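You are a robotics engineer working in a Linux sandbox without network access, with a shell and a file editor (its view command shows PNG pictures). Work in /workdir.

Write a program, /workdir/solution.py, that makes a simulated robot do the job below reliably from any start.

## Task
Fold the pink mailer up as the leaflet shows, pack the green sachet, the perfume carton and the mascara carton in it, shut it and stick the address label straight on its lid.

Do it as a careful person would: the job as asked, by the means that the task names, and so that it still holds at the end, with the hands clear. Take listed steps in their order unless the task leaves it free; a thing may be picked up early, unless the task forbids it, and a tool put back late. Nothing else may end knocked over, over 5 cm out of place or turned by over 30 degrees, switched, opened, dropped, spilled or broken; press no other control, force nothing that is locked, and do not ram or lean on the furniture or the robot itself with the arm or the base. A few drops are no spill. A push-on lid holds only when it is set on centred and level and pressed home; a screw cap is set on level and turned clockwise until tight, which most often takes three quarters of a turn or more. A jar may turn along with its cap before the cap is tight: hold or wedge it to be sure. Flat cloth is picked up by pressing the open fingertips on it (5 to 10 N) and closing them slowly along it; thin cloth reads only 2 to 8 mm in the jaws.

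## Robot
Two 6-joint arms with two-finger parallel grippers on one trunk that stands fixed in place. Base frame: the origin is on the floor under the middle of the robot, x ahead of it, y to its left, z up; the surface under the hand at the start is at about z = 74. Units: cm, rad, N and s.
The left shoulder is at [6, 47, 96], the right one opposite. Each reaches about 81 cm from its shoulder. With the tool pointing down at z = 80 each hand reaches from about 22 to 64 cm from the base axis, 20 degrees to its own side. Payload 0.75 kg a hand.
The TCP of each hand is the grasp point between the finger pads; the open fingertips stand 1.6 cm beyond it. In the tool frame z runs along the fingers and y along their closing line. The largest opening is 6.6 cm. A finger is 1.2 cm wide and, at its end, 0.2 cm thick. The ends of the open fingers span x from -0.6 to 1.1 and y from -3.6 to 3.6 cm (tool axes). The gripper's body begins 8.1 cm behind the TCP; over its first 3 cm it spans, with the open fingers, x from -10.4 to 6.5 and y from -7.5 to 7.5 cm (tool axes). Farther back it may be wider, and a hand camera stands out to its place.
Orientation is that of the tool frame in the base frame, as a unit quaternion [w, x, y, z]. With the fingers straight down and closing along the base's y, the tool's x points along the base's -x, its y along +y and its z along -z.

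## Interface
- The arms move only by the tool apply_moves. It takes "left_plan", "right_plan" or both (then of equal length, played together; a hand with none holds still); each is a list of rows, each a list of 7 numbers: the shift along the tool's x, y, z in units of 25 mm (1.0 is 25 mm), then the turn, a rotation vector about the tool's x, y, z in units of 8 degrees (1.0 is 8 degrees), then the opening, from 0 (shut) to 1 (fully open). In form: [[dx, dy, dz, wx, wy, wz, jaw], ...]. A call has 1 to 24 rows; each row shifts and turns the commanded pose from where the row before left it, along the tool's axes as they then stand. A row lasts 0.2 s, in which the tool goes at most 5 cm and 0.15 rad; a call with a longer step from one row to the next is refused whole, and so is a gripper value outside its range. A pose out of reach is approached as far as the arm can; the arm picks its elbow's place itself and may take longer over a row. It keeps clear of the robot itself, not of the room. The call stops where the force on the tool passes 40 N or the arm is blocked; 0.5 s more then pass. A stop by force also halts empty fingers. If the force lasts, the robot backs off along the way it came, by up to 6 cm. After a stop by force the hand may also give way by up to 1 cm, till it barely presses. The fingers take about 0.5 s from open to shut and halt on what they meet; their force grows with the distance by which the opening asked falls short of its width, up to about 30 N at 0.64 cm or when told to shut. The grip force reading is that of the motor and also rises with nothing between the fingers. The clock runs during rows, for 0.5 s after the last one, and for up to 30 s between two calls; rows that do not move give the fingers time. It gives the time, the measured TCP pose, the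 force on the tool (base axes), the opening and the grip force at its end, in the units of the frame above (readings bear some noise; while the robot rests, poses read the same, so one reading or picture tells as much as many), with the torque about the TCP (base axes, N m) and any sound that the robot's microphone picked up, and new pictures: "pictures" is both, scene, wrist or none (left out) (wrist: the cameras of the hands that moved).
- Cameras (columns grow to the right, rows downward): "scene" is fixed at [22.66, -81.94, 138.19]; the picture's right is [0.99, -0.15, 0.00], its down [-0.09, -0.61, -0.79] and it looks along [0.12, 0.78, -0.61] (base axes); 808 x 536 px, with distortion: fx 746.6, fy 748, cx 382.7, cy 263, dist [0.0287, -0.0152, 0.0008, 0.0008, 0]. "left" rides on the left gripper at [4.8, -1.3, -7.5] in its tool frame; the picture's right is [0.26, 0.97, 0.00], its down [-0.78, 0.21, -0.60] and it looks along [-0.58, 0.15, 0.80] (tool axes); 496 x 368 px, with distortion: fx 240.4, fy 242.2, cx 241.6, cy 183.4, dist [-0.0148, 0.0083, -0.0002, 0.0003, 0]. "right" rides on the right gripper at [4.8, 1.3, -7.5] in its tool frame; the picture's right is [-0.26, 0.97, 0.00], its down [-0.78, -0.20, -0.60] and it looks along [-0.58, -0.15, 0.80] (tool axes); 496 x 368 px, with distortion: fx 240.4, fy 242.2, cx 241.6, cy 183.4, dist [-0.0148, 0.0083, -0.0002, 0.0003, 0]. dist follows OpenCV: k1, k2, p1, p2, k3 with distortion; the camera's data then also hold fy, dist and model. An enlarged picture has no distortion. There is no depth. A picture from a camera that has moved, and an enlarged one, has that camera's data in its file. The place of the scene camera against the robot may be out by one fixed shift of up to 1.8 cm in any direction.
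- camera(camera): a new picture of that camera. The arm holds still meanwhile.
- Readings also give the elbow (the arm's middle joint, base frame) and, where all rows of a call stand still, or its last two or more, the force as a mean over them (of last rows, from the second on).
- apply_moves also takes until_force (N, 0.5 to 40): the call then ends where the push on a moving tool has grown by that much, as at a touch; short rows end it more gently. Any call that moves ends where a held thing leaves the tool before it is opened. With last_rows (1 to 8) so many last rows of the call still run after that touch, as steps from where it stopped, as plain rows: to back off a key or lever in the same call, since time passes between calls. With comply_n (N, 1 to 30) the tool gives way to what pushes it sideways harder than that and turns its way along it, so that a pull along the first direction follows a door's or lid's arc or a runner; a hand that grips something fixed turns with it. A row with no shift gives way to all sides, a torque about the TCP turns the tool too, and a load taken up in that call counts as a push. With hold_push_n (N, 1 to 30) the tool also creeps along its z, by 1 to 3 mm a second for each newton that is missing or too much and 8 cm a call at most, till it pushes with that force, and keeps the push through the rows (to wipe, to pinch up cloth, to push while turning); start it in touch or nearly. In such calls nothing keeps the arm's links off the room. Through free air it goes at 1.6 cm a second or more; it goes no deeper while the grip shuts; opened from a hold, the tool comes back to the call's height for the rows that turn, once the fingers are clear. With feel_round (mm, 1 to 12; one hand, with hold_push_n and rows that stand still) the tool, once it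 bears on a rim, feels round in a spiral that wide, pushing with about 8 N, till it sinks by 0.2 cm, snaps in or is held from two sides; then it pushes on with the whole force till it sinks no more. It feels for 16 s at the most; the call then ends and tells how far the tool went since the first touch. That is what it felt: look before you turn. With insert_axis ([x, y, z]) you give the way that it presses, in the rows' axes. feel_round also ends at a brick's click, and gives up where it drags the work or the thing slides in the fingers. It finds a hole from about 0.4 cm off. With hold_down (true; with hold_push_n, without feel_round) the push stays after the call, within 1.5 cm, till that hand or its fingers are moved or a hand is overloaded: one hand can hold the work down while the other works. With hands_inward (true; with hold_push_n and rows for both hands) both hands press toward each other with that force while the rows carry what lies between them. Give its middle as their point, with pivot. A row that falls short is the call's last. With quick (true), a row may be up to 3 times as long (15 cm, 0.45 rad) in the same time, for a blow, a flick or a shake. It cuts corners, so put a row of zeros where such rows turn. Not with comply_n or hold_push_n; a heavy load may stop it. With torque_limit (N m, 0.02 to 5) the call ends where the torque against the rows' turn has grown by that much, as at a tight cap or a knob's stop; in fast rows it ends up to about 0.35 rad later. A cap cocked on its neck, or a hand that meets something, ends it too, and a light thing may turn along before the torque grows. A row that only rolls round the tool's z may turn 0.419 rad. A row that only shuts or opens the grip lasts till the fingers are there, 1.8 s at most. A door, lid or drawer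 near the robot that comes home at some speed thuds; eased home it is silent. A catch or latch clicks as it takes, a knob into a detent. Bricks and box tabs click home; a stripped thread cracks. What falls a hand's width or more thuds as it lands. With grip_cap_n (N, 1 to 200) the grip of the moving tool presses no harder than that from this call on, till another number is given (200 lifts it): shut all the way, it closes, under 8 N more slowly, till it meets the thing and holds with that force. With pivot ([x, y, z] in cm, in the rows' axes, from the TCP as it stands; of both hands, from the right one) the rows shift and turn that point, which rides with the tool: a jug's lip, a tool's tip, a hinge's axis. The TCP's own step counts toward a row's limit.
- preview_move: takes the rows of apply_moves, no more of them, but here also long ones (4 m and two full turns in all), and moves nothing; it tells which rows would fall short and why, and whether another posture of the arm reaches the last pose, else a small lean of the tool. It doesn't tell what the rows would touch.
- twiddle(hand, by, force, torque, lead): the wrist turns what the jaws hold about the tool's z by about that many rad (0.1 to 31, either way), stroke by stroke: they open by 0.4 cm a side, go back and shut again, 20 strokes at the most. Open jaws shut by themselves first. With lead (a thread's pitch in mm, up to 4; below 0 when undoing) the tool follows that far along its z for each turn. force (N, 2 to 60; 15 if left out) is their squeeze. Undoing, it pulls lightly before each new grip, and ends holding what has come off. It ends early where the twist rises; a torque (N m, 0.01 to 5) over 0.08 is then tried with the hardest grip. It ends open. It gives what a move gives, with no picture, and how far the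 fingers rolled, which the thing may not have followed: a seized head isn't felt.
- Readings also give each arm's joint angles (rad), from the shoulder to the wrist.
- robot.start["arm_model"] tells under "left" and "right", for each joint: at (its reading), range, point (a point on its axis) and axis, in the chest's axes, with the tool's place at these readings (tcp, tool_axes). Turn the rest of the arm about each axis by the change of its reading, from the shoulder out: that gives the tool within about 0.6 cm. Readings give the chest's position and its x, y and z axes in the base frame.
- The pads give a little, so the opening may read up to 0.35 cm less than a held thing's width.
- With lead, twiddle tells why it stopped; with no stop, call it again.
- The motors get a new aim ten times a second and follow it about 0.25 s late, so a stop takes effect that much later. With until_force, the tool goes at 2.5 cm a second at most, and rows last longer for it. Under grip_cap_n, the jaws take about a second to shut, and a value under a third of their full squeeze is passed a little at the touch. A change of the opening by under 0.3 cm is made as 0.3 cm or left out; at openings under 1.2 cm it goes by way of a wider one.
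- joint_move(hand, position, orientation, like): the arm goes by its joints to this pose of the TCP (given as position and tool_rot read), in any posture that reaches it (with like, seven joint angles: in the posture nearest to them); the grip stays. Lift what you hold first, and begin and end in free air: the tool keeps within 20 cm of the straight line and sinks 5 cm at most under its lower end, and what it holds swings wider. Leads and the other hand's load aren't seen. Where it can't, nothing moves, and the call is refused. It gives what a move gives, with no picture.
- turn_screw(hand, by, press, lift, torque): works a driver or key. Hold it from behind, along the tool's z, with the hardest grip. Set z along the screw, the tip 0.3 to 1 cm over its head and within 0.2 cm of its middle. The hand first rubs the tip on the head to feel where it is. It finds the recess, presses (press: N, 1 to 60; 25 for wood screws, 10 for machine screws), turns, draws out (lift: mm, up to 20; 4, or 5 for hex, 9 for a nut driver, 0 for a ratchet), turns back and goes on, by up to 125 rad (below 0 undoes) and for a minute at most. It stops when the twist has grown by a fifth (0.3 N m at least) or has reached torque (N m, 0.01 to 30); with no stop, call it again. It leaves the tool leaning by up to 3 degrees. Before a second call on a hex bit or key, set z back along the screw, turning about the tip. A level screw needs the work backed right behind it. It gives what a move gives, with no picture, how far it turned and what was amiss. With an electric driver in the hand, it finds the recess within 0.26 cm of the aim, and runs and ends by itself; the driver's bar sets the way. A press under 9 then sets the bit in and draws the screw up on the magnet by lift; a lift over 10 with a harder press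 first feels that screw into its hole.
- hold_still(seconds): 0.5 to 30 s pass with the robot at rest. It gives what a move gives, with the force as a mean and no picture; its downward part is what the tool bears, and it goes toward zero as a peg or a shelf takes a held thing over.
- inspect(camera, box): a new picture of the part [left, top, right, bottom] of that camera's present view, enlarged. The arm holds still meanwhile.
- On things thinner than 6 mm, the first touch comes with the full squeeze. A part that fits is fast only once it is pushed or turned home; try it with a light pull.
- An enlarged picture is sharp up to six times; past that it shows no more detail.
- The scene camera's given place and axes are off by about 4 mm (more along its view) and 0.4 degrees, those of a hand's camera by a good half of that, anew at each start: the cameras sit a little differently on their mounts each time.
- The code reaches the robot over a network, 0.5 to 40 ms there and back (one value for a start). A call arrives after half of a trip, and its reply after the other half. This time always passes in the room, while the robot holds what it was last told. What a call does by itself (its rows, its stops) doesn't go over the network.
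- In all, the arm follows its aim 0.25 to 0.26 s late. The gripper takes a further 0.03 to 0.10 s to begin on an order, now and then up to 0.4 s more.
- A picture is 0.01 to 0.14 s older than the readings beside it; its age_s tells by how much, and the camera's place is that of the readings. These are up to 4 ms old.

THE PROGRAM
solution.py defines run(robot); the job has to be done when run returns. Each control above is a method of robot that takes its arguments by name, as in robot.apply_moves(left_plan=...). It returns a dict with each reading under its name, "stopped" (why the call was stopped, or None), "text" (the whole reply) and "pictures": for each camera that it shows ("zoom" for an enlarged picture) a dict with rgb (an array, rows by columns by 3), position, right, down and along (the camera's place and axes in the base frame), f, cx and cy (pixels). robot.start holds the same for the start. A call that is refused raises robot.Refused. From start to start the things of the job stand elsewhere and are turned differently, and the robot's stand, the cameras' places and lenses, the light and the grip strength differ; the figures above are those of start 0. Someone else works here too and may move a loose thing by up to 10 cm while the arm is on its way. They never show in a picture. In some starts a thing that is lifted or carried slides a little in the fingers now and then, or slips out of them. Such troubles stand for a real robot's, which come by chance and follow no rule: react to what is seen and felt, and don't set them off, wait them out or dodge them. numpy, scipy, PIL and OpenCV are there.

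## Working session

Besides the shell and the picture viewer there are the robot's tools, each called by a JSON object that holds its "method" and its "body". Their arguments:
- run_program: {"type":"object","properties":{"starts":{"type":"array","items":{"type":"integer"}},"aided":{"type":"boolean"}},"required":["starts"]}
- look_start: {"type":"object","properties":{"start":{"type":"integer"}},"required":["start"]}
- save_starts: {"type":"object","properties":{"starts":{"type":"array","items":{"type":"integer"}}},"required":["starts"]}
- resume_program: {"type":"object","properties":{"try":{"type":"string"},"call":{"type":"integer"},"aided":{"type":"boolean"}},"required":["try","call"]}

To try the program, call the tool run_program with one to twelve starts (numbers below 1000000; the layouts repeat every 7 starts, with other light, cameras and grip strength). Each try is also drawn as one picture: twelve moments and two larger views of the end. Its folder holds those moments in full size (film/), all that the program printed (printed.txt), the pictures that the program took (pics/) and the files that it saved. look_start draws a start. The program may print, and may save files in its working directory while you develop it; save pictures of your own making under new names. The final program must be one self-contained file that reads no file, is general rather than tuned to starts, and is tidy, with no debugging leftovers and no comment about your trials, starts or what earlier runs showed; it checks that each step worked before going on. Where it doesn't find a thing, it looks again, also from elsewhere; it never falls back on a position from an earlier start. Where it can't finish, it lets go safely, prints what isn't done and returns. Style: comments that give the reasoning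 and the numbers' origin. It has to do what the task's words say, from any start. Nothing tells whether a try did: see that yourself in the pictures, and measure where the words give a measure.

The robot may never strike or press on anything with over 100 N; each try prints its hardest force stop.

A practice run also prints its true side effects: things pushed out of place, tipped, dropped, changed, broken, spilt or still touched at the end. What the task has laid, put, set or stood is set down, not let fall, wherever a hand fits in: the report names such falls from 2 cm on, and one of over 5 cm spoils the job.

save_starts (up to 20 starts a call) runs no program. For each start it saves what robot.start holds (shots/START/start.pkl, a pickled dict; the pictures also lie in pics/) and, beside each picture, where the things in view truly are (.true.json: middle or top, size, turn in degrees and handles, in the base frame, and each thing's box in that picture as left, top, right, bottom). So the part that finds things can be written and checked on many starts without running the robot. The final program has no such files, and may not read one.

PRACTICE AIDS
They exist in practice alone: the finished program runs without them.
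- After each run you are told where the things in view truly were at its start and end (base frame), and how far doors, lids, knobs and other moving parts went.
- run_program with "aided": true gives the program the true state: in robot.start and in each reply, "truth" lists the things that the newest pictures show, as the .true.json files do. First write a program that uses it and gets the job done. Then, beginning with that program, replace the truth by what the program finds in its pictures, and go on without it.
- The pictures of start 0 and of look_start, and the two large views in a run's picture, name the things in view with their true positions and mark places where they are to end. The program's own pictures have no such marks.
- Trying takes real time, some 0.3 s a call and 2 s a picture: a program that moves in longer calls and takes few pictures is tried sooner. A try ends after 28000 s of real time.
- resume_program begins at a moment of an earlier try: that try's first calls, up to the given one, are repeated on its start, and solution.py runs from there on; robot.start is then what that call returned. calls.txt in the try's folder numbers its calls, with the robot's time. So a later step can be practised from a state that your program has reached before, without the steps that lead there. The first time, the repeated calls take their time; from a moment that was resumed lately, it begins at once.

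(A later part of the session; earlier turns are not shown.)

```bash
cd /workdir; ls; ls -la dev | head -100; wc -l dev/p*.py; cat dev/mk.sh dev/chk.sh
```

```text
dev
pics
runs
shots
solution.py
start0
total 8664
drwxr-xr-x 3 agent agent    4096 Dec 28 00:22 .
drwxr-xr-x 7 agent agent    4096 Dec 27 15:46 ..
-rw-r--r-- 1 agent agent       0 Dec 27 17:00 Bf.pkl
-rw-r--r-- 1 agent agent    5510 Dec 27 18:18 _s.py
drwxr-xr-x 2 agent agent    4096 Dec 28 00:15 bak9
-rw-r--r-- 1 agent agent    3214 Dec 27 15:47 base0.py
-rw-r--r-- 1 agent agent  711970 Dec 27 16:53 cal.pkl
-rwxr-xr-x 1 agent agent     178 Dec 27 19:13 chk.sh
-rw-r--r-- 1 agent agent    1339 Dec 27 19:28 clr.py
-rw-r--r-- 1 agent agent    5838 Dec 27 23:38 d_dev.py
-rw-r--r-- 1 agent agent    1238 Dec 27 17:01 d_truth.py
-rw-r--r-- 1 agent agent     982 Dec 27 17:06 e1.py
-rw-r--r-- 1 agent agent     912 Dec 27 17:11 e2.py
-rw-r--r-- 1 agent agent    1493 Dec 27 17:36 e3.py
-rw-r--r-- 1 agent agent    4683 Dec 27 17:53 e4.py
-rw-r--r-- 1 agent agent     579 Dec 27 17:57 e5.py
-rw-r--r-- 1 agent agent    3631 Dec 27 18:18 e6.py
-rw-r--r-- 1 agent agent    4089 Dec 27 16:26 exp0.py
-rw-r--r-- 1 agent agent    4046 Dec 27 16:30 exp1.py
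-rw-r--r-- 1 agent agent     559 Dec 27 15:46 kin.py
-rw-r--r-- 1 agent agent    1879 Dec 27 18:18 lib.py
-rw-r--r-- 1 agent agent  123003 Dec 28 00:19 m.png
-rw-r--r-- 1 agent agent 2322150 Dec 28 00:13 m1.png
-rw-r--r-- 1 agent agent 2560559 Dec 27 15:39 m2.png
-rwxr-xr-x 1 agent agent     315 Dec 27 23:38 mk.sh
-rw-r--r-- 1 agent agent     605 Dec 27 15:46 mont.py
-rw-r--r-- 1 agent agent    3420 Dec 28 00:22 p1_motion.py
-rw-r--r-- 1 agent agent    6153 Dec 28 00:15 p2_model.py
-rw-r--r-- 1 agent agent    7543 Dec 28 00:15 p3_view.py
-rw-r--r-- 1 agent agent   12190 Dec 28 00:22 p4_belief.py
-rw-r--r-- 1 agent agent    5481 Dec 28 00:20 p4b_things.py
-rw-r--r-- 1 agent agent    9529 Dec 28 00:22 p5_rig.py
-rw-r--r-- 1 agent agent    4471 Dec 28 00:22 p5b_park.py
-rw-r--r-- 1 agent agent   18143 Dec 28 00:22 p6_fold.py
-rw-r--r-- 1 agent agent   15709 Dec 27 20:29 p6_topfirst.bak
-rw-r--r-- 1 agent agent    5517 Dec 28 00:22 p7_shut.py
-rw-r--r-- 1 agent agent    9885 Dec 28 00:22 p8_goods.py
-rw-r--r-- 1 agent agent    2737 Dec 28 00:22 p9_job.py
-rw-r--r-- 1 agent agent     459 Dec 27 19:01 q.py
-rw-r--r-- 1 agent agent     660 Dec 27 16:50 r_cal.py
-rw-r--r-- 1 agent agent 2783117 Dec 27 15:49 rect.png
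-rw-r--r-- 1 agent agent     743 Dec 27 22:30 s1.py
-rw-r--r-- 1 agent agent     201 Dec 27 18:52 s2.py
-rw-r--r-- 1 agent agent     234 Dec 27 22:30 s3.py
-rw-r--r-- 1 agent agent     508 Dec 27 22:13 s4.py
-rw-r--r-- 1 agent agent     526 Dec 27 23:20 s5.py
-rw-r--r-- 1 agent agent     647 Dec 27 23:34 s6.py
-rw-r--r-- 1 agent agent     518 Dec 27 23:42 s7.py
-rw-r--r-- 1 agent agent    1441 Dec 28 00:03 s8.py
-rw-r--r-- 1 agent agent    4721 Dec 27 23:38 sim.py
-rw-r--r-- 1 agent agent     707 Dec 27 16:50 t1.py
-rw-r--r-- 1 agent agent     732 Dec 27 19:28 t10.py
-rw-r--r-- 1 agent agent     579 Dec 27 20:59 t11.py
-rw-r--r-- 1 agent agent     342 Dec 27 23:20 t12.py
-rw-r--r-- 1 agent agent    1048 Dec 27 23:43 t13.py
-rw-r--r-- 1 agent agent     832 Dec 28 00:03 t14.py
-rw-r--r-- 1 agent agent     731 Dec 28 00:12 t15.py
-rw-r--r-- 1 agent agent     596 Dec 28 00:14 t16.py
-rw-r--r-- 1 agent agent    1049 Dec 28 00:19 t17.py
-rw-r--r-- 1 agent agent    1443 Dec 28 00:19 t18.py
-rw-r--r-- 1 agent agent    1034 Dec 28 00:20 t19.py
-rw-r--r-- 1 agent agent     709 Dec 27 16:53 t2.py
-rw-r--r-- 1 agent agent    2276 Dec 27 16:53 t3.py
-rw-r--r-- 1 agent agent    1030 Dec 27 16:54 t4.py
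-rw-r--r-- 1 agent agent    2601 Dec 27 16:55 t5.py
-rw-r--r-- 1 agent agent     906 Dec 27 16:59 t6.py
-rw-r--r-- 1 agent agent    1785 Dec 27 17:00 t7.py
-rw-r--r-- 1 agent agent    1335 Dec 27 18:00 t8.py
-rw-r--r-- 1 agent agent     402 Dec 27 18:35 t9.py
-rw-r--r-- 1 agent agent    1476 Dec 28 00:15 tt.py
-rw-r--r-- 1 agent agent    3831 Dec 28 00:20 v0.py
-rw-r--r-- 1 agent agent     855 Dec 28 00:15 vv.py
  100 dev/p1_motion.py
  135 dev/p2_model.py
  140 dev/p3_view.py
  232 dev/p4_belief.py
   97 dev/p4b_things.py
  186 dev/p5_rig.py
  103 dev/p5b_park.py
  415 dev/p6_fold.py
  125 dev/p7_shut.py
  229 dev/p8_goods.py
   65 dev/p9_job.py
 1827 total
#!/bin/bash
# dev build: parts + aided harness + script
cd /workdir/dev; cat p1_motion.py p2_model.py p3_view.py p4_belief.py p5_rig.py p6_fold.py p7_shut.py p8_goods.py d_truth.py d_dev.py > ../solution.py
echo "OFFLINE=False; VAR=int(os.getcwd().split('start')[-1])" >> ../solution.py; cat "$@" >> ../solution.py
#!/bin/bash
cd /workdir/dev; python sim.py $1 ${2:-37,-1.5,5} 2>&1 | sed -E 's/ \[[lr] fin-[A-Za-z]{1,3} (0\.[0-9]|-0\.[0-4])@[0-9]+\]//g' | grep -v 'rows [0-9]*$' | cut -c1-300
```

```bash
cd /workdir/dev; cat p1_motion.py p2_model.py
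```

```text
import re
from collections import namedtuple
from contextlib import suppress
from functools import partial
from itertools import product

import numpy as np
import cv2
from scipy.spatial.transform import Rotation

HANDS = ("left", "right")
TIP = np.array([0.33, 0, 1.65])     # midway between the fingertips, in the tool frame
HALF_OPEN = 3.3     # half of the largest opening


def rotv(v):
    return cv2.Rodrigues(np.asarray(v, float))[0]


def logr(R):
    return Rotation.from_matrix(R).as_rotvec()


def rx(a):
    c, s = np.cos(a), np.sin(a)
    return np.array([[1, 0, 0], [0, c, -s], [0, s, c]])


def ry(a):
    c, s = np.cos(a), np.sin(a)
    return np.array([[c, 0, s], [0, 1, 0], [-s, 0, c]])


def rz(a):
    c, s = np.cos(a), np.sin(a)
    return np.array([[c, -s, 0], [s, c, 0], [0, 0, 1]])


rad, deg, norm = np.radians, np.degrees, np.linalg.norm
DOWN = np.diag([-1.0, 1.0, -1.0])


def vec(*a):
    return np.array(a, float)


def tool(azimuth, tilt, roll=0):
    """Fingers lean by tilt from straight down toward azimuth. With roll 0 the hand camera hangs
    underneath and the jaws close sideways; with roll +-90 one finger is below the other."""
    return rz(-rad(azimuth)) @ ry(-rad(tilt)) @ DOWN @ rz(-rad(roll))


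SHOULDER = {"left": vec(6, 47, 96), "right": vec(6, -47, 96)}
SIDE = {"left": 1, "right": -1}
UPPER, FORE, HAND = vec(5.96, 0, 30), 30.0, 19.97
LOWEST, HIGHEST = vec(-3.03, -1.79, 0.3, -3.03, -1.81, -3.03), vec(3.03, 1.2, 3.08, 3.03, 2.17, 3.03)
STIFFNESS = vec(80, 260, 185, 37, 75, 37)
LAG = vec(4, 11.5, 9.5, 3, 3, 5) * 1e-3
SAG = vec(0, 5.5, -1.5, 0, 0, 0) * 1e-3


def chain(hand, q):
    """TCP, tool axes, and each joint's point and axis, for angles counted the same way on both arms."""
    R = rz(q[0]); p = SHOULDER[hand]
    points, axes = [p, p], [R[:, 2], R[:, 1]]
    R = R @ ry(q[1]); p = p + R @ UPPER
    points.append(p); axes.append(R[:, 1])
    R = R @ ry(q[2]); p = p + FORE * R[:, 2]
    points += [p, p, p]; axes.append(R[:, 2])
    R = R @ rz(q[3]); axes.append(R[:, 1])
    R = R @ ry(q[4]); axes.append(R[:, 2])
    R = R @ rz(q[5])
    return p + HAND * R[:, 2], R, np.array(points), np.array(axes)


def joints(hand, p, R, near=None):
    """Elbow-up inverse of chain(). The arm stretches toward a wrist place that is out of its reach."""
    w = p - HAND * R[:, 2] - SHOULDER[hand]
    upper, crank = norm(UPPER), np.arctan2(UPPER[0], UPPER[2])
    c = (w @ w - upper ** 2 - FORE ** 2) / (2 * upper * FORE)
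    bend, yaw = np.arccos(np.clip(c, -0.97, 0.99)), np.arctan2(w[1], w[0])
    lift = np.arctan2(np.hypot(w[0], w[1]), w[2]) - np.arctan2(FORE * np.sin(bend), upper + FORE * np.cos(bend)) - crank
    M = (rz(yaw) @ ry(lift + bend + crank)).T @ R
    a, b, c = np.arctan2(M[1, 2], M[0, 2]), np.arccos(np.clip(M[2, 2], -1, 1)), np.arctan2(M[2, 1], -M[2, 0])
    q = vec(yaw, lift, bend + crank, a, b, c)
    if near is not None:
        other = q + vec(0, 0, 0, np.pi, -2 * b, np.pi)
        both = [near + (x - near + np.pi) % (2 * np.pi) - np.pi for x in (q, other)]
        q = min(both, key=lambda x: norm(x - near))
    return q


def read_joints(reply, hand):
    a, s = reply[hand + "_joint angles"], -SIDE[hand]
    return vec(s * a[0], a[1], a[3], s * a[4], a[5], s * a[6])


def read_pose(reply, hand):
    w, x, y, z = reply[hand + "_tool_rot"]
    return vec(*reply[hand + "_position"]), Rotation.from_quat([x, y, z, w]).as_matrix()


TABLE = 74.0
HALF = 0.15         # half of the card's thickness


def blank():
    """The die-cut as {name: (parent, hinge place, direction away from the hinge, outline)}.

    Flat coordinates in cm: u runs toward the lid, v to the left, from the middle of the floor.
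    Every outline starts and ends on its own hinge."""
    def both(half):
        return half + [(u, -v) for u, v in half[::-1]]

    def along(half):
        return half + [(-u, v) for u, v in half[::-1]]

    panels = {
        "floor": (None, 0, (0, 0), [(-5.66, 9.31), (5.66, 9.31), (5.66, -9.31), (-5.66, -9.31)]),
        "front": ("floor", 5.66, (-1, 0), both([(-5.66, 8.98), (-11.9, 8.98)])),
        "back": ("floor", 5.66, (1, 0), both([(5.66, 8.98), (11.97, 8.98)])),
        "lid": ("back", 11.97, (1, 0), both([(11.97, 8.18), (22.8, 8.18)])),
        "flap": ("lid", 22.8, (1, 0), both([(22.8, 7.7), (26.3, 7.7), (27.3, 7.43), (28.03, 6.7), (28.3, 5.7)])),
    }
    ear = [(5.9, 8.98), (5.9, 13.75), (6.35, 14.22), (10.05, 14.22), (11.45, 11.7), (11.65, 8.98)]
    wing = [(12.1, 8.18), (12.25, 8.9), (12.6, 9.8), (13.25, 10.8), (14.2, 11.8), (15.6, 12.85), (16.75, 13.55),
            (20.15, 13.55), (22.05, 8.18)]
    for hand, s in SIDE.items():
        for name, parent, hinge, outline in (
                ("outer", "floor", 9.31, along([(5.7, 9.31), (5.7, 15.64)])),
                ("top", hand + " outer", 15.64, along([(5.3, 15.64), (5.3, 16.33)])),
                ("inner", hand + " top", 16.33, along([(5.3, 16.33), (5.0, 22.33)])),
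                ("front ear", "front", 8.98, [(-u, v) for u, v in ear]),
                ("back ear", "back", 8.98, ear),
                ("wing", "lid", 8.18, wing)):
            panels[hand + " " + name] = (parent, hinge, (0, s), [(u, s * v) for u, v in outline])
    return panels


PANELS = blank()
NAMES = list(PANELS)
INDEX = {name: i for i, name in enumerate(NAMES)}
PARENT = [INDEX.get(PANELS[n][0]) for n in NAMES]
OUTLINE = [np.c_[PANELS[n][3], np.zeros(len(PANELS[n][3]))] for n in NAMES]
AWAY = np.array([(*PANELS[n][2], 0) for n in NAMES], float)
HINGE = AWAY * np.array([PANELS[n][1] for n in NAMES])[:, None]
UP = vec(0, 0, 1)
AXIS = np.cross(AWAY, UP)
CARRIES = np.eye(len(NAMES), dtype=bool)        # CARRIES[a, b]: turning hinge a moves panel b
for _i in range(1, len(NAMES)):
    CARRIES[:, _i] |= CARRIES[:, PARENT[_i]]


def inward_sides(outline):
    """Unit normals and offsets of an outline's sides: a point p is inside where normals @ p > offsets."""
    d = np.roll(outline, -1, 0) - outline
    n = np.cross(UP, d) / norm(d, axis=1)[:, None]
    n *= np.sign(n[0] @ (outline.mean(0) - outline[0]))
    return n, (n * outline).sum(1)


SIDES = [inward_sides(o) for o in OUTLINE]
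RIM_SPACING = 0.45


def rim_samples():
    """Points along all rims: panel, place, outward normal and the hinge they lie on (0 for a cut edge)."""
    rows = []
    for i, outline in enumerate(OUTLINE):
        for a, b, n in zip(outline, np.roll(outline, -1, 0), SIDES[i][0]):
            count = max(1, int(norm(b - a) / RIM_SPACING))
            for t in (np.arange(count) + 0.5) / count:
                p = a + (b - a) * t
                crease = [j for j in range(1, len(NAMES)) if (j == i or PARENT[j] == i)
                          and abs((p - HINGE[j]) @ AWAY[j]) < 1e-6
                          and abs(p - (OUTLINE[j][0] + OUTLINE[j][-1]) / 2).max() < norm(OUTLINE[j][0] - OUTLINE[j][-1]) / 2]
                notch = NAMES[i] == "front" and p[0] < -11 and abs(p[1]) < 1.3
                tab = NAMES[i].endswith("inner") and abs(p[1]) > 22.2 and 1.6 < abs(p[0]) < 4.3
                if not notch and not tab:
                    rows.append((i, p, -n, crease[0] if crease else 0))
    for s in (1, -1):
        for e in (1, -1):
            for u in (2.2, 2.7, 3.2, 3.7):      # the four slots in the floor
                rows += [(0, vec(e * u, s * 8.4, 0), vec(0, s, 0), 0), (0, vec(e * u, s * 8.95, 0), vec(0, -s, 0), 0)]
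            rows += [(0, vec(e * 1.8, s * 8.67, 0), vec(e, 0, 0), 0), (0, vec(e * 4.15, s * 8.67, 0), vec(-e, 0, 0), 0)]
    for a in (-0.9, -0.3, 0.3, 0.9):            # the thumb notch in the front wall
        d = vec(np.cos(a), np.sin(a), 0)
        rows.append((INDEX["front"], vec(-11.9, 0, 0) + 1.1 * d, -d, 0))
    return [np.array(column) for column in zip(*rows)]


RIM_PANEL, RIM_POINT, RIM_OUT, RIM_CREASE = rim_samples()


def placed(state):
    """Each panel's rotation and shift from flat coordinates into the base frame.

    state holds the floor's x, y, yaw, lift, two tilts, and then the sixteen fold angles (rad)."""
    R, t = np.empty((len(NAMES), 3, 3)), np.empty((len(NAMES), 3))
    R[0] = rotv((state[4], state[5], 0)) @ rz(state[2])
    t[0] = state[0], state[1], TABLE + HALF + state[3]
    for i in range(1, len(NAMES)):
        p = PARENT[i]
        R[i] = R[p] @ rotv(AXIS[i] * state[5 + i])
        t[i] = t[p] + (R[p] - R[i]) @ HINGE[i]
    return R, t


def panel_index(hand, name):
    return INDEX[name if name in INDEX else hand + " " + name]


def locate(folds, panel, u, v, behind=0.0):
    """Where a point of the blank's left half gets to, and its panel's axes, in the mailer's frame.

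    folds gives degrees by panel name. The point lies behind the card's middle plane by that much,
    toward the face that lay on the table."""
    i, p, R = panel_index("left", panel), vec(u, v, -behind), np.eye(3)
    while i:
        turn = rotv(AXIS[i] * rad(folds[NAMES[i].replace("left ", "")]))
        i, p, R = PARENT[i], HINGE[i] + turn @ (p - HINGE[i]), turn @ R
    return p + HALF * UP, R


def hidden(R, t, eye, points, own):
    """Which points another panel hides from the eye."""
    blocked = np.zeros(len(points), bool)
    for i, (n, offset) in enumerate(SIDES):
        e, p = (eye - t[i]) @ R[i], (points - t[i]) @ R[i]
        side = np.sign(e[2])
        behind = np.nonzero((p[:, 2] * side < HALF - 0.04) & (own != i))[0]
        p = p[behind]
        hit = p + (e - p) * ((side * HALF - p[:, 2]) / (e[2] - p[:, 2] + 1e-9))[:, None]
        blocked[behind[(hit @ n.T > offset + 0.01).all(1)]] = True
    return blocked
```

```bash
cd /workdir/dev; cat p3_view.py p4_belief.py p4b_things.py
```

```text
PINK = 0.19         # log(R B / G^2) is about 0.36 on the card and 0 or less on table, block and goods


def pinkness(rgb):
    log = np.log(rgb + 0.04)
    return log[..., 0] - 2 * log[..., 1] + log[..., 2]


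def table_colour(picture):
    """The pale table fills the brighter part of a first picture; it gives the camera's gain and cast."""
    rgb = cv2.blur(picture["rgb"].astype(np.float32), (5, 5))[::4, ::4].reshape(-1, 3)
    rgb = rgb[pinkness(rgb / 200) < PINK - 0.07]
    return np.median(rgb[rgb[:, 2] >= np.percentile(rgb[:, 2], 75)], axis=0)


class View:
    """One picture with its camera, and the colour maps that the fitting reads."""

    def __init__(self, picture, white, hand=None, q=None):
        self.hand, self.q, self.spread = hand, q, SHOT_SPREAD * (1 if hand else 0.2)
        self.rgb = picture["rgb"]
        self.eye = np.array(picture["position"], float)
        self.axes = Rotation.from_matrix(np.array([picture[k] for k in ("right", "down", "along")]).T).as_matrix()
        self.given = self.eye, self.axes
        self.focal = vec(picture["f"], picture.get("fy", picture["f"]))
        self.centre = vec(picture["cx"], picture["cy"])
        self.dist = np.array(picture.get("dist", np.zeros(5)), float)
        self.tone = cv2.GaussianBlur(self.rgb.astype(np.float32), (0, 0), 0.7) / white     # 1 on the lit table
        self.colour = np.dstack([pinkness(self.tone), np.log(self.tone + 0.04).mean(2)])
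        self.pink = cv2.GaussianBlur(self.colour[..., 0], (0, 0), 0.8) > PINK
        # The robot is black. Opening keeps the card's own dark cut edges, which are thin, out of its mask.
        bright = self.tone.max(2)
        dark = (bright < 0.31) | ((bright < 0.48) & ~self.pink)
        self.robot = cv2.morphologyEx(dark.astype(np.uint8), cv2.MORPH_OPEN, np.ones((7, 7), np.uint8))
        self.pink &= self.robot == 0
        # Pink speaks for the card and pale grey against it. Dark or coloured things may just stand in front of it.
        bare = np.clip((bright - 0.45) / 0.2, 0, 1) * (self.tone.min(2) > 0.72 * bright)
        self.evidence = (np.where(self.pink, 1, -bare) * (self.robot == 0)).astype(np.float32)
        self.maps = np.dstack([self.colour, self.pink, self.robot]).astype(np.float32)

    def project(self, points):
        """Pixels and depths of base-frame points."""
        c = (points - self.eye) @ self.axes
        x = c[..., :2] / np.maximum(c[..., 2:], 0.2)
        r2 = np.minimum((x * x).sum(-1, keepdims=True), 2.0)
        k1, k2, p1, p2 = self.dist[:4]
        x = x * (1 + k1 * r2 + k2 * r2 * r2 + 2 * np.clip(x, -2, 2) @ vec(p2, p1)[:, None]) + vec(p2, p1) * r2
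        return x * self.focal + self.centre, c[..., 2]

    def rays(self, pixels):
        K = np.array([[self.focal[0], 0, self.centre[0]], [0, self.focal[1], self.centre[1]], [0, 0, 1]])
        x = cv2.undistortPoints(np.asarray(pixels, float).reshape(-1, 1, 2), K, self.dist).reshape(-1, 2)
        return np.c_[x, np.ones(len(x))] @ self.axes.T

    def on_level(self, pixels, z):
        d = self.rays(pixels)
        return self.eye + d * ((z - self.eye[2]) / d[:, 2])[:, None]

    def sample(self, pixels, maps=None):
        p = pixels.astype(np.float32)
        return cv2.remap(self.maps if maps is None else maps, p[..., 0], p[..., 1], cv2.INTER_LINEAR, borderMode=cv2.BORDER_REPLICATE)

    def inside(self, pixels, margin=3):
        h, w = self.rgb.shape[:2]
        return (pixels > margin).all(-1) & (pixels < vec(w - 1 - margin, h - 1 - margin)).all(-1)


def rims_seen(view, state, R, t, panels=None):
    """The rim points of the faces turned to the camera: number, place, pixel, picture normal, and how
    many pixels a centimetre's shift along each base axis moves them along that normal."""
    bent = np.abs(np.r_[9, state[6:]]) > 0.45       # a crease that is nearly flat shows no edge
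    keep = bent[RIM_CREASE]
    k = np.nonzero(keep if panels is None else keep & panels[RIM_PANEL])[0]
    i = RIM_PANEL[k]
    normal = R[i, :, 2]
    P = np.einsum("nij,nj->ni", R[i], RIM_POINT[k]) + t[i]
    facing = ((view.eye - P) * normal).sum(1)
    P += normal * (np.sign(facing) * HALF)[:, None]
    pixel, depth = view.project(P)
    ok = (depth > 2) & view.inside(pixel) & (np.abs(facing) > 0.1 * norm(view.eye - P, axis=1))
    ok[ok] = ~hidden(R, t, view.eye, P[ok], i[ok])
    k, i, normal, P, pixel, depth = (x[ok] for x in (k, i, normal, P, pixel, depth))
    out = np.einsum("nij,nj->ni", R[i], RIM_OUT[k])
    plane = np.cross(np.cross(normal, out), P - view.eye)
    plane *= np.sign((plane * out).sum(1))[:, None]
    n = (plane @ view.axes)[:, :2]
    size = norm(n, axis=1)[:, None]
    return k, P, pixel, n / size, plane / size * (view.focal[0] / depth)[:, None]


def find_edges(view, pixel, n, reach):
    """For each rim point the offset along n of the likeliest edge with pink on its inner side (nan: none)."""
    span = int(min(reach.max(), 40)) + 6
    steps = np.arange(-span, span + 1.0)
    line = pixel[:, None] + steps[:, None] * n[:, None]
    across = n[:, None, ::-1] * vec(1, -1)
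    seen = sum(view.sample(line + a * across) for a in (-1.5, 0, 1.5)) / 3
    change = seen[:, 2:, :2] - seen[:, :-2, :2]
    strength = np.hypot(np.minimum(change[..., 0], 0) * 1.3, change[..., 1])
    a, b, c = strength[:, 1:-3], strength[:, 2:-2], strength[:, 3:-1]
    steps = steps[3:-3]
    good = (b > a) & (b >= c) & (b > 0.045) & (seen[:, :-6, 2] > 0.6) & (seen[:, 6:, 3] < 0.3)
    good &= (np.abs(steps) < reach[:, None]) & view.inside(line[:, 3:-3])
    merit = np.where(good, np.minimum(b, 0.15) * np.exp(-1.5 * (steps / reach[:, None]) ** 2), 0)
    rows, best = np.arange(len(pixel)), merit.argmax(1)
    a, b, c = a[rows, best], b[rows, best], c[rows, best]
    offset = steps[best] + 0.5 * (a - c) / np.minimum(a - 2 * b + c, -1e-6)
    return np.where(merit[rows, best] > 0, offset, np.nan), seen[:, span, 3] > 0.3


class Probe:
    """Scores a state of the mailer against one view, in square centimetres of card explained."""

    def __init__(self, view, centre):
        stride = 4 if view.hand is None else 8      # rays about 0.6 cm apart where they meet the card
        pixels = np.argwhere(view.evidence[::stride, ::stride] != 0)[:, ::-1] * stride
        rays = view.rays(pixels)
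        near = norm(np.cross(rays, centre - view.eye), axis=1) < 38 * norm(rays, axis=1)
        self.view, self.rays = view, rays[near].T.astype(np.float32)
        self.votes = view.evidence[pixels[near, 1], pixels[near, 0]] / 3

    def area(self, R, t):
        """The evidence inside the model's silhouette: each panel covers a cone of rays."""
        covered = np.zeros(len(self.votes), bool)
        for outline, axes, shift in zip(OUTLINE, R, t):
            corners = outline @ axes.T + shift - self.view.eye
            walls = np.cross(corners, np.roll(corners, -1, 0))
            covered |= (walls * np.sign(walls[0] @ corners.mean(0))).astype(np.float32).dot(self.rays).min(0) > 0
        return self.votes @ covered

    def rims(self, state, R, t, panels):
        """The length of rim that lies on an edge, less the share that would by chance."""
        _, P, pixel, n, _ = rims_seen(self.view, state, R, t, panels)
        if len(P) == 0:
            return 0
        reach = np.clip(0.25 * self.view.focal[0] / norm(P - self.view.eye, axis=1), 2.5, 7)
        offset, behind_robot = find_edges(self.view, pixel, n, reach)
        return RIM_SPACING * (np.nan_to_num(1 - 0.5 * (offset / reach) ** 2) - 0.4)[~behind_robot].sum()


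# What is estimated: the mailer's state, the scene camera's offset, and for each arm six joint
# offsets, its mount on the stand and its camera's mount on the gripper.
BOX, SCENE = slice(0, 22), slice(22, 28)
ARM = {"left": slice(28, 46), "right": slice(46, 64)}
SIZE = 64
ARM_SPREAD = np.r_[rad([1.0, 0.4, 0.4, 3, 3, 3]), 0.7, 0.4, 0.3, rad([0.35, 0.35, 0.1]), [0.2] * 3, rad([0.15] * 3)]
SCENE_SPREAD = np.r_[[1.2] * 3, rad([0.4] * 3)]
SHOT_SPREAD = np.r_[[0.1] * 3, rad([0.25] * 3)]    # noise of the readings that place one picture
# Outline of the left hand's open fingertips as its camera sees them (the right hand's is its mirror image).
FINGER_OUTLINE = np.array([[[1.38, 4.27, -0.97], [0.83, 3.22, 1.65], [-0.19, 3.22, 1.65], [-0.78, 3.24, -0.97]],
                           [[-1.06, -3.58, -0.97], [-0.2, -3.35, 1.65], [0.86, -3.36, 1.65], [1.38, -4.47, -0.97]]])


def true_chain(hand, q, x):
    """chain() with the arm's estimated errors."""
    e = x[ARM[hand]]
    p, R, points, axes = chain(hand, q + e[:6])
    B, S = rotv(e[9:12]), SHOULDER[hand]
    return S + e[6:9] + B @ (p - S), B @ R, S + e[6:9] + (points - S) @ B.T, axes @ B.T


def aim(view, x, jitter=np.zeros(6)):
    """Put the view's camera where the estimate x has it; gives how its shift and turn depend on x."""
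    J = np.zeros((6, SIZE))
    if view.hand is None:
        eye, axes = view.given[0] + x[SCENE][:3], rotv(x[SCENE][3:]) @ view.given[1]
        J[:, SCENE] = np.eye(6)
    else:
        p0, R0 = chain(view.hand, view.q)[:2]
        p, R, points, spin = true_chain(view.hand, view.q, x)
        mount = x[ARM[view.hand]][12:]
        eye = p + R @ ((view.given[0] - p0) @ R0 + mount[:3])
        axes = R @ rotv(mount[3:]) @ R0.T @ view.given[1]
        I, O = np.eye(3), np.zeros((3, 3))
        J[:, ARM[view.hand]] = np.block([[np.cross(spin, eye - points).T, I, np.cross(I, eye - points[0]).T, R, O],
                                         [spin.T, O, I, O, R]])
    view.eye, view.axes = eye + jitter[:3], rotv(jitter[3:]) @ axes
    return J


def solve_robustly(J, r, sigma, tolerance, info, pull):
    """A least-squares step that heeds the prior (info, pull) and discounts residuals beyond the tolerance."""
    step = np.zeros(len(pull))
    for _ in range(4):
        w = 1 / (sigma ** 2 * (1 + ((r - J @ step) / tolerance) ** 2) ** 2)
        H = J.T @ (J * w[:, None]) + info
        step = np.linalg.solve(H, J.T @ (w * r) + info @ pull)
    return step, H


def climb(merit, start, strides):
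    """Hill-climb on x, y and yaw, the first three numbers; a stride of 1 cm goes with 3 degrees."""
    best = merit(start)
    for stride in strides:
        moves = np.r_[np.eye(3, len(start)), -np.eye(3, len(start))] * stride
        moves[:, 2] *= rad(3)
        for _ in range(8):
            merits = [merit(start + move) for move in moves]
            if max(merits) <= best:
                break
            best, start = max(merits), start + moves[np.argmax(merits)]
    return best, start


def slide(probes, state, strides):
    """The state moved over the table to where its silhouettes fit best."""
    def merit(candidate):
        R, t = placed(candidate)
        return sum(probe.area(R, t) for probe in probes) - 0.5 * norm((candidate - state)[:3] * (1, 1, 19))

    return climb(merit, state, strides)[1]


def best_match(views, maps, level, shapes):
    """Score (cm^2) and x, y, yaw of the best fit of flat (outline, weight) shapes to maps seen on a level plane."""
    cell, half = 0.5, 64
    xs, ys = np.arange(-10, 90, cell), np.arange(-65, 65, cell)
    grid = np.dstack([*np.meshgrid(xs, ys), np.full((len(ys), len(xs)), TABLE + level)])
    evidence = np.zeros(grid.shape[:2], np.float32)
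    for view, image in zip(views, maps):
        pixel, depth = view.project(grid)
        evidence += view.sample(pixel, image) * (view.inside(pixel) & (depth > 2))
    best = (-np.inf,)
    for yaw in rad(np.arange(-180, 180, 4)):
        pattern = np.zeros((2 * half + 1, 2 * half + 1), np.float32)
        for outline, weight in shapes:
            cv2.fillPoly(pattern, [np.round(((outline @ rz(yaw).T)[:, :2] / cell + half) * 16).astype(np.int32)], weight, shift=4)
        _, score, _, (i, j) = cv2.minMaxLoc(cv2.filter2D(evidence, -1, pattern, borderType=cv2.BORDER_CONSTANT))
        best = max(best, (score, xs[i], ys[j], yaw))
    return best[0] * cell ** 2, vec(*best[1:])


def sweep(probes, state, panel, angles, expected):
    """The state with one fold at the best of these angles; where nothing shows, that is the expected one."""
    def merit(candidate):
        R, t = placed(candidate)
        seen = sum(probe.area(R, t) + probe.rims(candidate, R, t, CARRIES[panel]) for probe in probes)
        return seen - 3 * np.log1p((deg(candidate[5 + panel] - expected) / 15) ** 2)

    return max((np.r_[state[:5 + panel], angle, state[6 + panel:]] for angle in angles), key=merit)


class Belief:
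    """Mean and covariance of all that is estimated, updated from the card's edges in the pictures."""

    def __init__(self):
        self.x = np.zeros(SIZE)
        self.slack = np.r_[5, 5, 0.3, 0.01, 1e-4, 1e-4, [2e-3] * 16]      # how far the state may drift between looks
        self.cov = np.diag(np.r_[self.slack, SCENE_SPREAD, ARM_SPREAD, ARM_SPREAD] ** 2)
        self.worked = {}        # the folds that were worked on since they were last seen, with their angles then

    def expect(self, panel, angle):
        """A fold has been worked on: it should be at this angle, but may have stayed where it was."""
        self.worked.setdefault(panel, self.x[5 + panel])
        self.x[5 + panel], self.slack[5 + panel] = angle, rad(3)

    def settle(self, panel, angle):
        """A fold is locked at this angle by its neighbours."""
        self.worked.pop(panel, None)
        self.x[5 + panel], self.slack[5 + panel] = angle, rad(0.7)

    def track(self, views):
        """Search for the mailer's place and for the folds that were worked on, then fit everything."""
        back = INDEX["back"]
        if self.slack[5 + back] > rad(1):       # while it is loose, any touch swings the tall lid by centimetres
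            self.expect(back, self.x[5 + back])
        spread = self.slack.copy()
        spread[[5 + panel for panel in self.worked]] = rad(15)
        self.cov[BOX], self.cov[:, BOX] = 0, 0
        self.cov[BOX, BOX] = np.diag(spread ** 2)
        for view in views:
            aim(view, self.x)
        probes = [Probe(view, vec(*self.x[:2], TABLE)) for view in views]
        guess = self.x.copy()
        guess[BOX] = slide(probes, guess[BOX], (3, 1.5, 0.7, 0.35))
        for lap in range(min(len(self.worked), 2)):
            for panel, before in sorted(self.worked.items()):
                ends = (before, self.x[5 + panel]) if lap == 0 else (guess[5 + panel],)
                angles = np.arange(max(min(ends) - rad(24), -rad(16)), min(max(ends) + rad(25), np.pi), rad(4))
                guess[BOX] = sweep(probes, guess[BOX], panel, angles, self.x[5 + panel])
            guess[BOX] = slide(probes, guess[BOX], (0.7, 0.35))
        self.x, self.cov = self.fit(views, guess)
        doubt = np.sqrt(np.diag(self.cov))
        self.worked = {panel: before for panel, before in self.worked.items() if doubt[5 + panel] > rad(5)}

    def unseen(self):
        """Whether a fold that was worked on has not shown yet. A side wall's narrow top seldom does, nor need it."""
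        return any(not NAMES[panel].endswith(("top", "inner")) for panel in self.worked)

    def sight_fingers(self, view):
        """The open fingertips show how the camera sits on the gripper."""
        a, b = FINGER_OUTLINE[:, :-1].reshape(-1, 1, 3), FINGER_OUTLINE[:, 1:].reshape(-1, 1, 3)
        mirror = vec(1, SIDE[view.hand], 1)
        points = (a + (b - a) * np.linspace(0.2, 0.8, 6)[:, None]).reshape(-1, 3) * mirror
        along = np.repeat((b - a)[:, 0], 6, 0) * mirror
        grey = cv2.GaussianBlur(view.rgb.astype(np.float32).mean(2), (0, 0), 1.0)
        info, x = np.linalg.inv(self.cov), self.x.copy()
        mount = slice(ARM[view.hand].stop - 6, ARM[view.hand].stop)
        for reach in (16, 10, 5, 3):
            aim(view, x)
            p, R = true_chain(view.hand, view.q, x)[:2]
            P = p + points @ R.T
            pixel, depth = view.project(P)
            plane = np.cross(P - view.eye, along @ R.T) * SIDE[view.hand]
            n = (plane @ view.axes)[:, :2]
            size = norm(n, axis=1)[:, None]
            g = plane / size * (view.focal[0] / depth)[:, None]
            steps = np.arange(-reach, reach + 0.1, 0.25)
            seen = view.sample(pixel[:, None] + steps[:, None] * (n / size)[:, None], grey)
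            rise = seen[:, 8:] - seen[:, :-8]
            ok = rise.max(1) > 12
            J = np.zeros((ok.sum(), SIZE))
            J[:, mount] = -np.c_[g @ R, np.cross(P - view.eye, g) @ R][ok]
            step, H = solve_robustly(J, steps[4:-4][rise.argmax(1)][ok], 2.0, reach, info, self.x - x)
            x += step
        self.x, self.cov = x, np.linalg.inv(H)

    def fit(self, views, guess=None, jitters=None, reaches=(0.8, 0.6, 0.4, 0.3, 0.2, 0.2)):
        """Gauss-Newton on the rims from the guess on; reaches (cm) is how far each round looks for an edge."""
        total = SIZE + 6 * len(views)
        info = np.diag(np.r_[np.zeros(SIZE), np.concatenate([v.spread for v in views]) ** -2.0])
        info[:SIZE, :SIZE] = np.linalg.inv(self.cov)
        prior = np.r_[self.x, np.zeros(total - SIZE)]
        x = prior.copy()
        if guess is not None:
            x[:SIZE] = guess
        if jitters is not None:
            x[SIZE:] = np.ravel(jitters)
        for reach in reaches:
            R, t = placed(x[BOX])
            spin, pivot = np.einsum("nij,nj->ni", R, AXIS)[1:], (np.einsum("nij,nj->ni", R, HINGE) + t)[1:]
            rows = []
            for number, view in enumerate(views):
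                own = slice(SIZE + 6 * number, SIZE + 6 * number + 6)
                camera = aim(view, x[:SIZE], x[own])
                k, P, pixel, n, g = rims_seen(view, x[BOX], R, t)
                if len(k) == 0:
                    continue
                scale = view.focal[0] / norm(P - view.eye, axis=1)
                span = np.clip(reach * scale, 2.5, 30)
                offset = find_edges(view, pixel, n, span)[0]
                ok = ~np.isnan(offset)
                k, P, g, scale, span, offset = (a[ok] for a in (k, P, g, scale, span, offset))
                J = np.zeros((len(k), total))
                J[:, own] = -np.c_[g, np.cross(P - view.eye, g)]
                J[:, :SIZE] = J[:, own] @ camera
                turn = np.cross(P - t[0], g)
                J[:, :6] = np.c_[g[:, :2], turn[:, 2], g[:, 2], turn[:, :2]]
                J[:, 6:22] = (np.cross(P, g) @ spin.T - g @ np.cross(spin, pivot).T) * CARRIES[1:, RIM_PANEL[k]].T
                # Neighbouring points share their errors, so each counts as several times less sure than it is.
                rows.append((J, offset, np.hypot(1.2, 0.08 * scale) * np.where(RIM_CREASE[k] > 0, 2, 1), 0.6 * span))
            if not rows:
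                return self.x, self.cov
            step, H = solve_robustly(*(np.concatenate(column) for column in zip(*rows)), info, prior - x)
            x += step
        return x[:SIZE], np.linalg.inv(H)[:SIZE, :SIZE]

    def swivel(self, view, limit):
        """The turn of a camera that best lays the model's outline on the pink region."""
        aim(view, self.x)
        P, _, n = rims_seen(view, self.x[BOX], *placed(self.x[BOX]))[1:4]
        evidence = cv2.GaussianBlur(view.evidence, (0, 0), 3)
        start, best = view.axes, (0, np.zeros(3))
        if len(P) > 10:
            for turn in rad(list(product(np.arange(-limit, limit + 1), np.arange(-limit, limit + 1), (-6, -3, 0, 3, 6)))):
                view.axes = start @ rotv(turn)
                pixel = view.project(P)[0]
                inner, outer = view.sample(np.array([pixel - 4 * n, pixel + 4 * n]), evidence)
                best = max(best, ((inner - outer)[view.inside(pixel)].sum(), start @ turn), key=lambda b: b[0])
        return np.r_[0, 0, 0, best[1]]


BLOCK_TOP, FEEDER_TOP, LID_TOP = 2.4, 7.5, 6.5      # heights above the table
LABEL_LENGTH, LABEL_WIDTH, LABEL_OVERHANG = 8.5, 6.0, 2.8

# tint tells a good's colour from log(R / G) and log(B / G), which are (0.11, -0.16) on the wooden block.
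# shapes lists how it may be met: (width between the jaws, length, height) and the level that it rises from.
Good = namedtuple("Good", "name tint shapes")
SACHET = Good("green sachet", lambda a, b: (a + 0.35 * b < -0.04) & (a < 0.03) & (b < -0.08) & (b > -0.45),
              [((0.5, 6, 6), BLOCK_TOP), ((6, 8, 0.6), BLOCK_TOP), ((6, 8, 0.6), 0)])
PERFUME = Good("perfume carton", lambda a, b: (b < -0.36) & (a > -0.02) & (a < 0.45),
               [((2.8, 7.5, 1.7), BLOCK_TOP), ((2.8, 7.5, 1.7), 0)])
MASCARA = Good("mascara carton", lambda a, b: (b - a > 0.3) & (a < -0.08),
               [((2, 9, 1.7), BLOCK_TOP), ((2, 9, 1.7), 0)])
Sight = namedtuple("Sight", "top yaw size")        # middle of the upper face, direction of the width, shape


def good_evidence(view, good):
    """1 on the good's colour and -1 on wood and card. Grey counts little: it may be glare on the good itself."""
    log = np.log(cv2.GaussianBlur(view.tone, (0, 0), 0.7) + 0.04)
    a, b = log[..., 0] - log[..., 1], log[..., 2] - log[..., 1]
    ground = (np.hypot(a - 0.11, b + 0.16) < 0.08) | view.pink
    return np.where(good.tint(a, b), 1, np.where(ground, -1, -0.3)) * (view.tone.max(2) > 0.38)


def within_outline(view, image, corners):
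    """The sum of an image over the silhouette of a convex body, and the number of pixels in that."""
    pixel, depth = view.project(corners)
    low, high = (np.clip(end, 0, image.shape[::-1]).astype(int) for end in (pixel.min(0), pixel.max(0) + 2))
    if depth.min() < 1 or (high <= low).any():
        return 0.0, 0
    mask = np.zeros((high - low)[::-1], np.uint8)
    cv2.fillConvexPoly(mask, cv2.convexHull(np.round((pixel - low) * 16).astype(np.int32)), 1, shift=4)
    return (image[low[1]:high[1], low[0]:high[0]] * mask).sum(), mask.sum()


def locate_good(views, good, shapes=None):
    """Where a good lies, or None. The first view proposes places, and all views judge the silhouettes."""
    maps = [good_evidence(view, good) for view in views]
    _, _, stats, middles = cv2.connectedComponentsWithStats((maps[0] > 0).astype(np.uint8))
    blobs = [i for i in np.argsort(-stats[:, cv2.CC_STAT_AREA]) if i and stats[i, cv2.CC_STAT_AREA] > 40][:3]
    best, sight = 0, None
    for blob, (size, level) in product(blobs, shapes or good.shapes):
        box = np.array(list(product((-0.5, 0.5), (-0.5, 0.5), (0, 1)))) * size

        def sums(pose):
            corners = box @ rz(pose[2]).T + (*pose[:2], TABLE + level)
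            return np.array([within_outline(view, image, corners) for view, image in zip(views, maps)])

        def merit(pose):
            return sums(pose)[:, 0].sum()

        x, y, _ = views[0].on_level(middles[blob], TABLE + level + 0.7 * size[2])[0]
        if not (19 < x < 66 and -60 < y < 25):      # the part of the table that the right hand reaches
            continue
        turns = [climb(merit, vec(x, y, yaw), (0.8,)) for yaw in rad(np.arange(-80, 90, 20))]
        score, pose = climb(merit, max(turns, key=lambda turn: turn[0])[1], (2, 1, 0.5, 0.25, 0.1))
        agreement, area = sums(pose)[0]
        if score > best and agreement > 0.2 * area > 0:
            yaw = (pose[2] + np.pi / 2) % np.pi - np.pi / 2
            best, sight = score, Sight(vec(*pose[:2], TABLE + level + size[2]), yaw, size)
    return sight


def rectangle(near, far, half_width):
    return np.array([(near, -half_width, 0), (far, -half_width, 0), (far, half_width, 0), (near, half_width, 0)], float)


def fit_label(views, maps, level, border, start=None):
    """Share of a perfect match, and x, y, yaw of the label, from maps that are 1 on it and -1 on what it lies on.

    border is a rectangle of that ground round the label's middle."""
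    label = rectangle(-LABEL_LENGTH / 2, LABEL_LENGTH / 2, LABEL_WIDTH / 2)
    if start is None:
        start = best_match(views, maps, level, [(border, -1), (label, 0.5)])[1]
    grid = np.array(list(product(np.arange(-7.1, 7.2, 0.2), np.arange(-5.1, 5.2, 0.2), [0])))
    on_label, on_border = (((grid >= shape.min(0)) & (grid <= shape.max(0))).all(1) for shape in (label, border))
    on_border &= ~on_label
    weight = np.where(on_label, 1.0, -1.0)[on_label | on_border]
    grid = grid[on_label | on_border]

    def seen(pose):
        points = grid @ rz(pose[2]).T + (*pose[:2], TABLE + level)
        pixels = [view.project(points)[0][None] for view in views]
        return weight * np.mean([(view.sample(p, image) * view.inside(p))[0] for view, image, p in zip(views, maps, pixels)], axis=0)

    pose = climb(lambda pose: seen(pose).sum(), start, (1, 0.5, 0.25, 0.1))[1]
    return min(seen(pose)[weight > 0].mean(), seen(pose)[weight < 0].mean()), pose


def locate_label(view, fingers):
    """The label is a pale patch with the dark feeder on three sides; yaw points away from its free end."""
    bright = cv2.morphologyEx(view.tone.mean(2), cv2.MORPH_CLOSE, np.ones((5, 5), np.uint8))      # wipes out the print
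    image = (np.clip((bright - 0.6) / 0.15, -1, 1) * ~fingers).astype(np.float32)
    border = rectangle(LABEL_OVERHANG + 0.4 - LABEL_LENGTH / 2, LABEL_LENGTH / 2 + 2, LABEL_WIDTH / 2 + 1.6)
    share, pose = fit_label([view], [image], FEEDER_TOP, border)
    return pose if share > 0.55 else None
```

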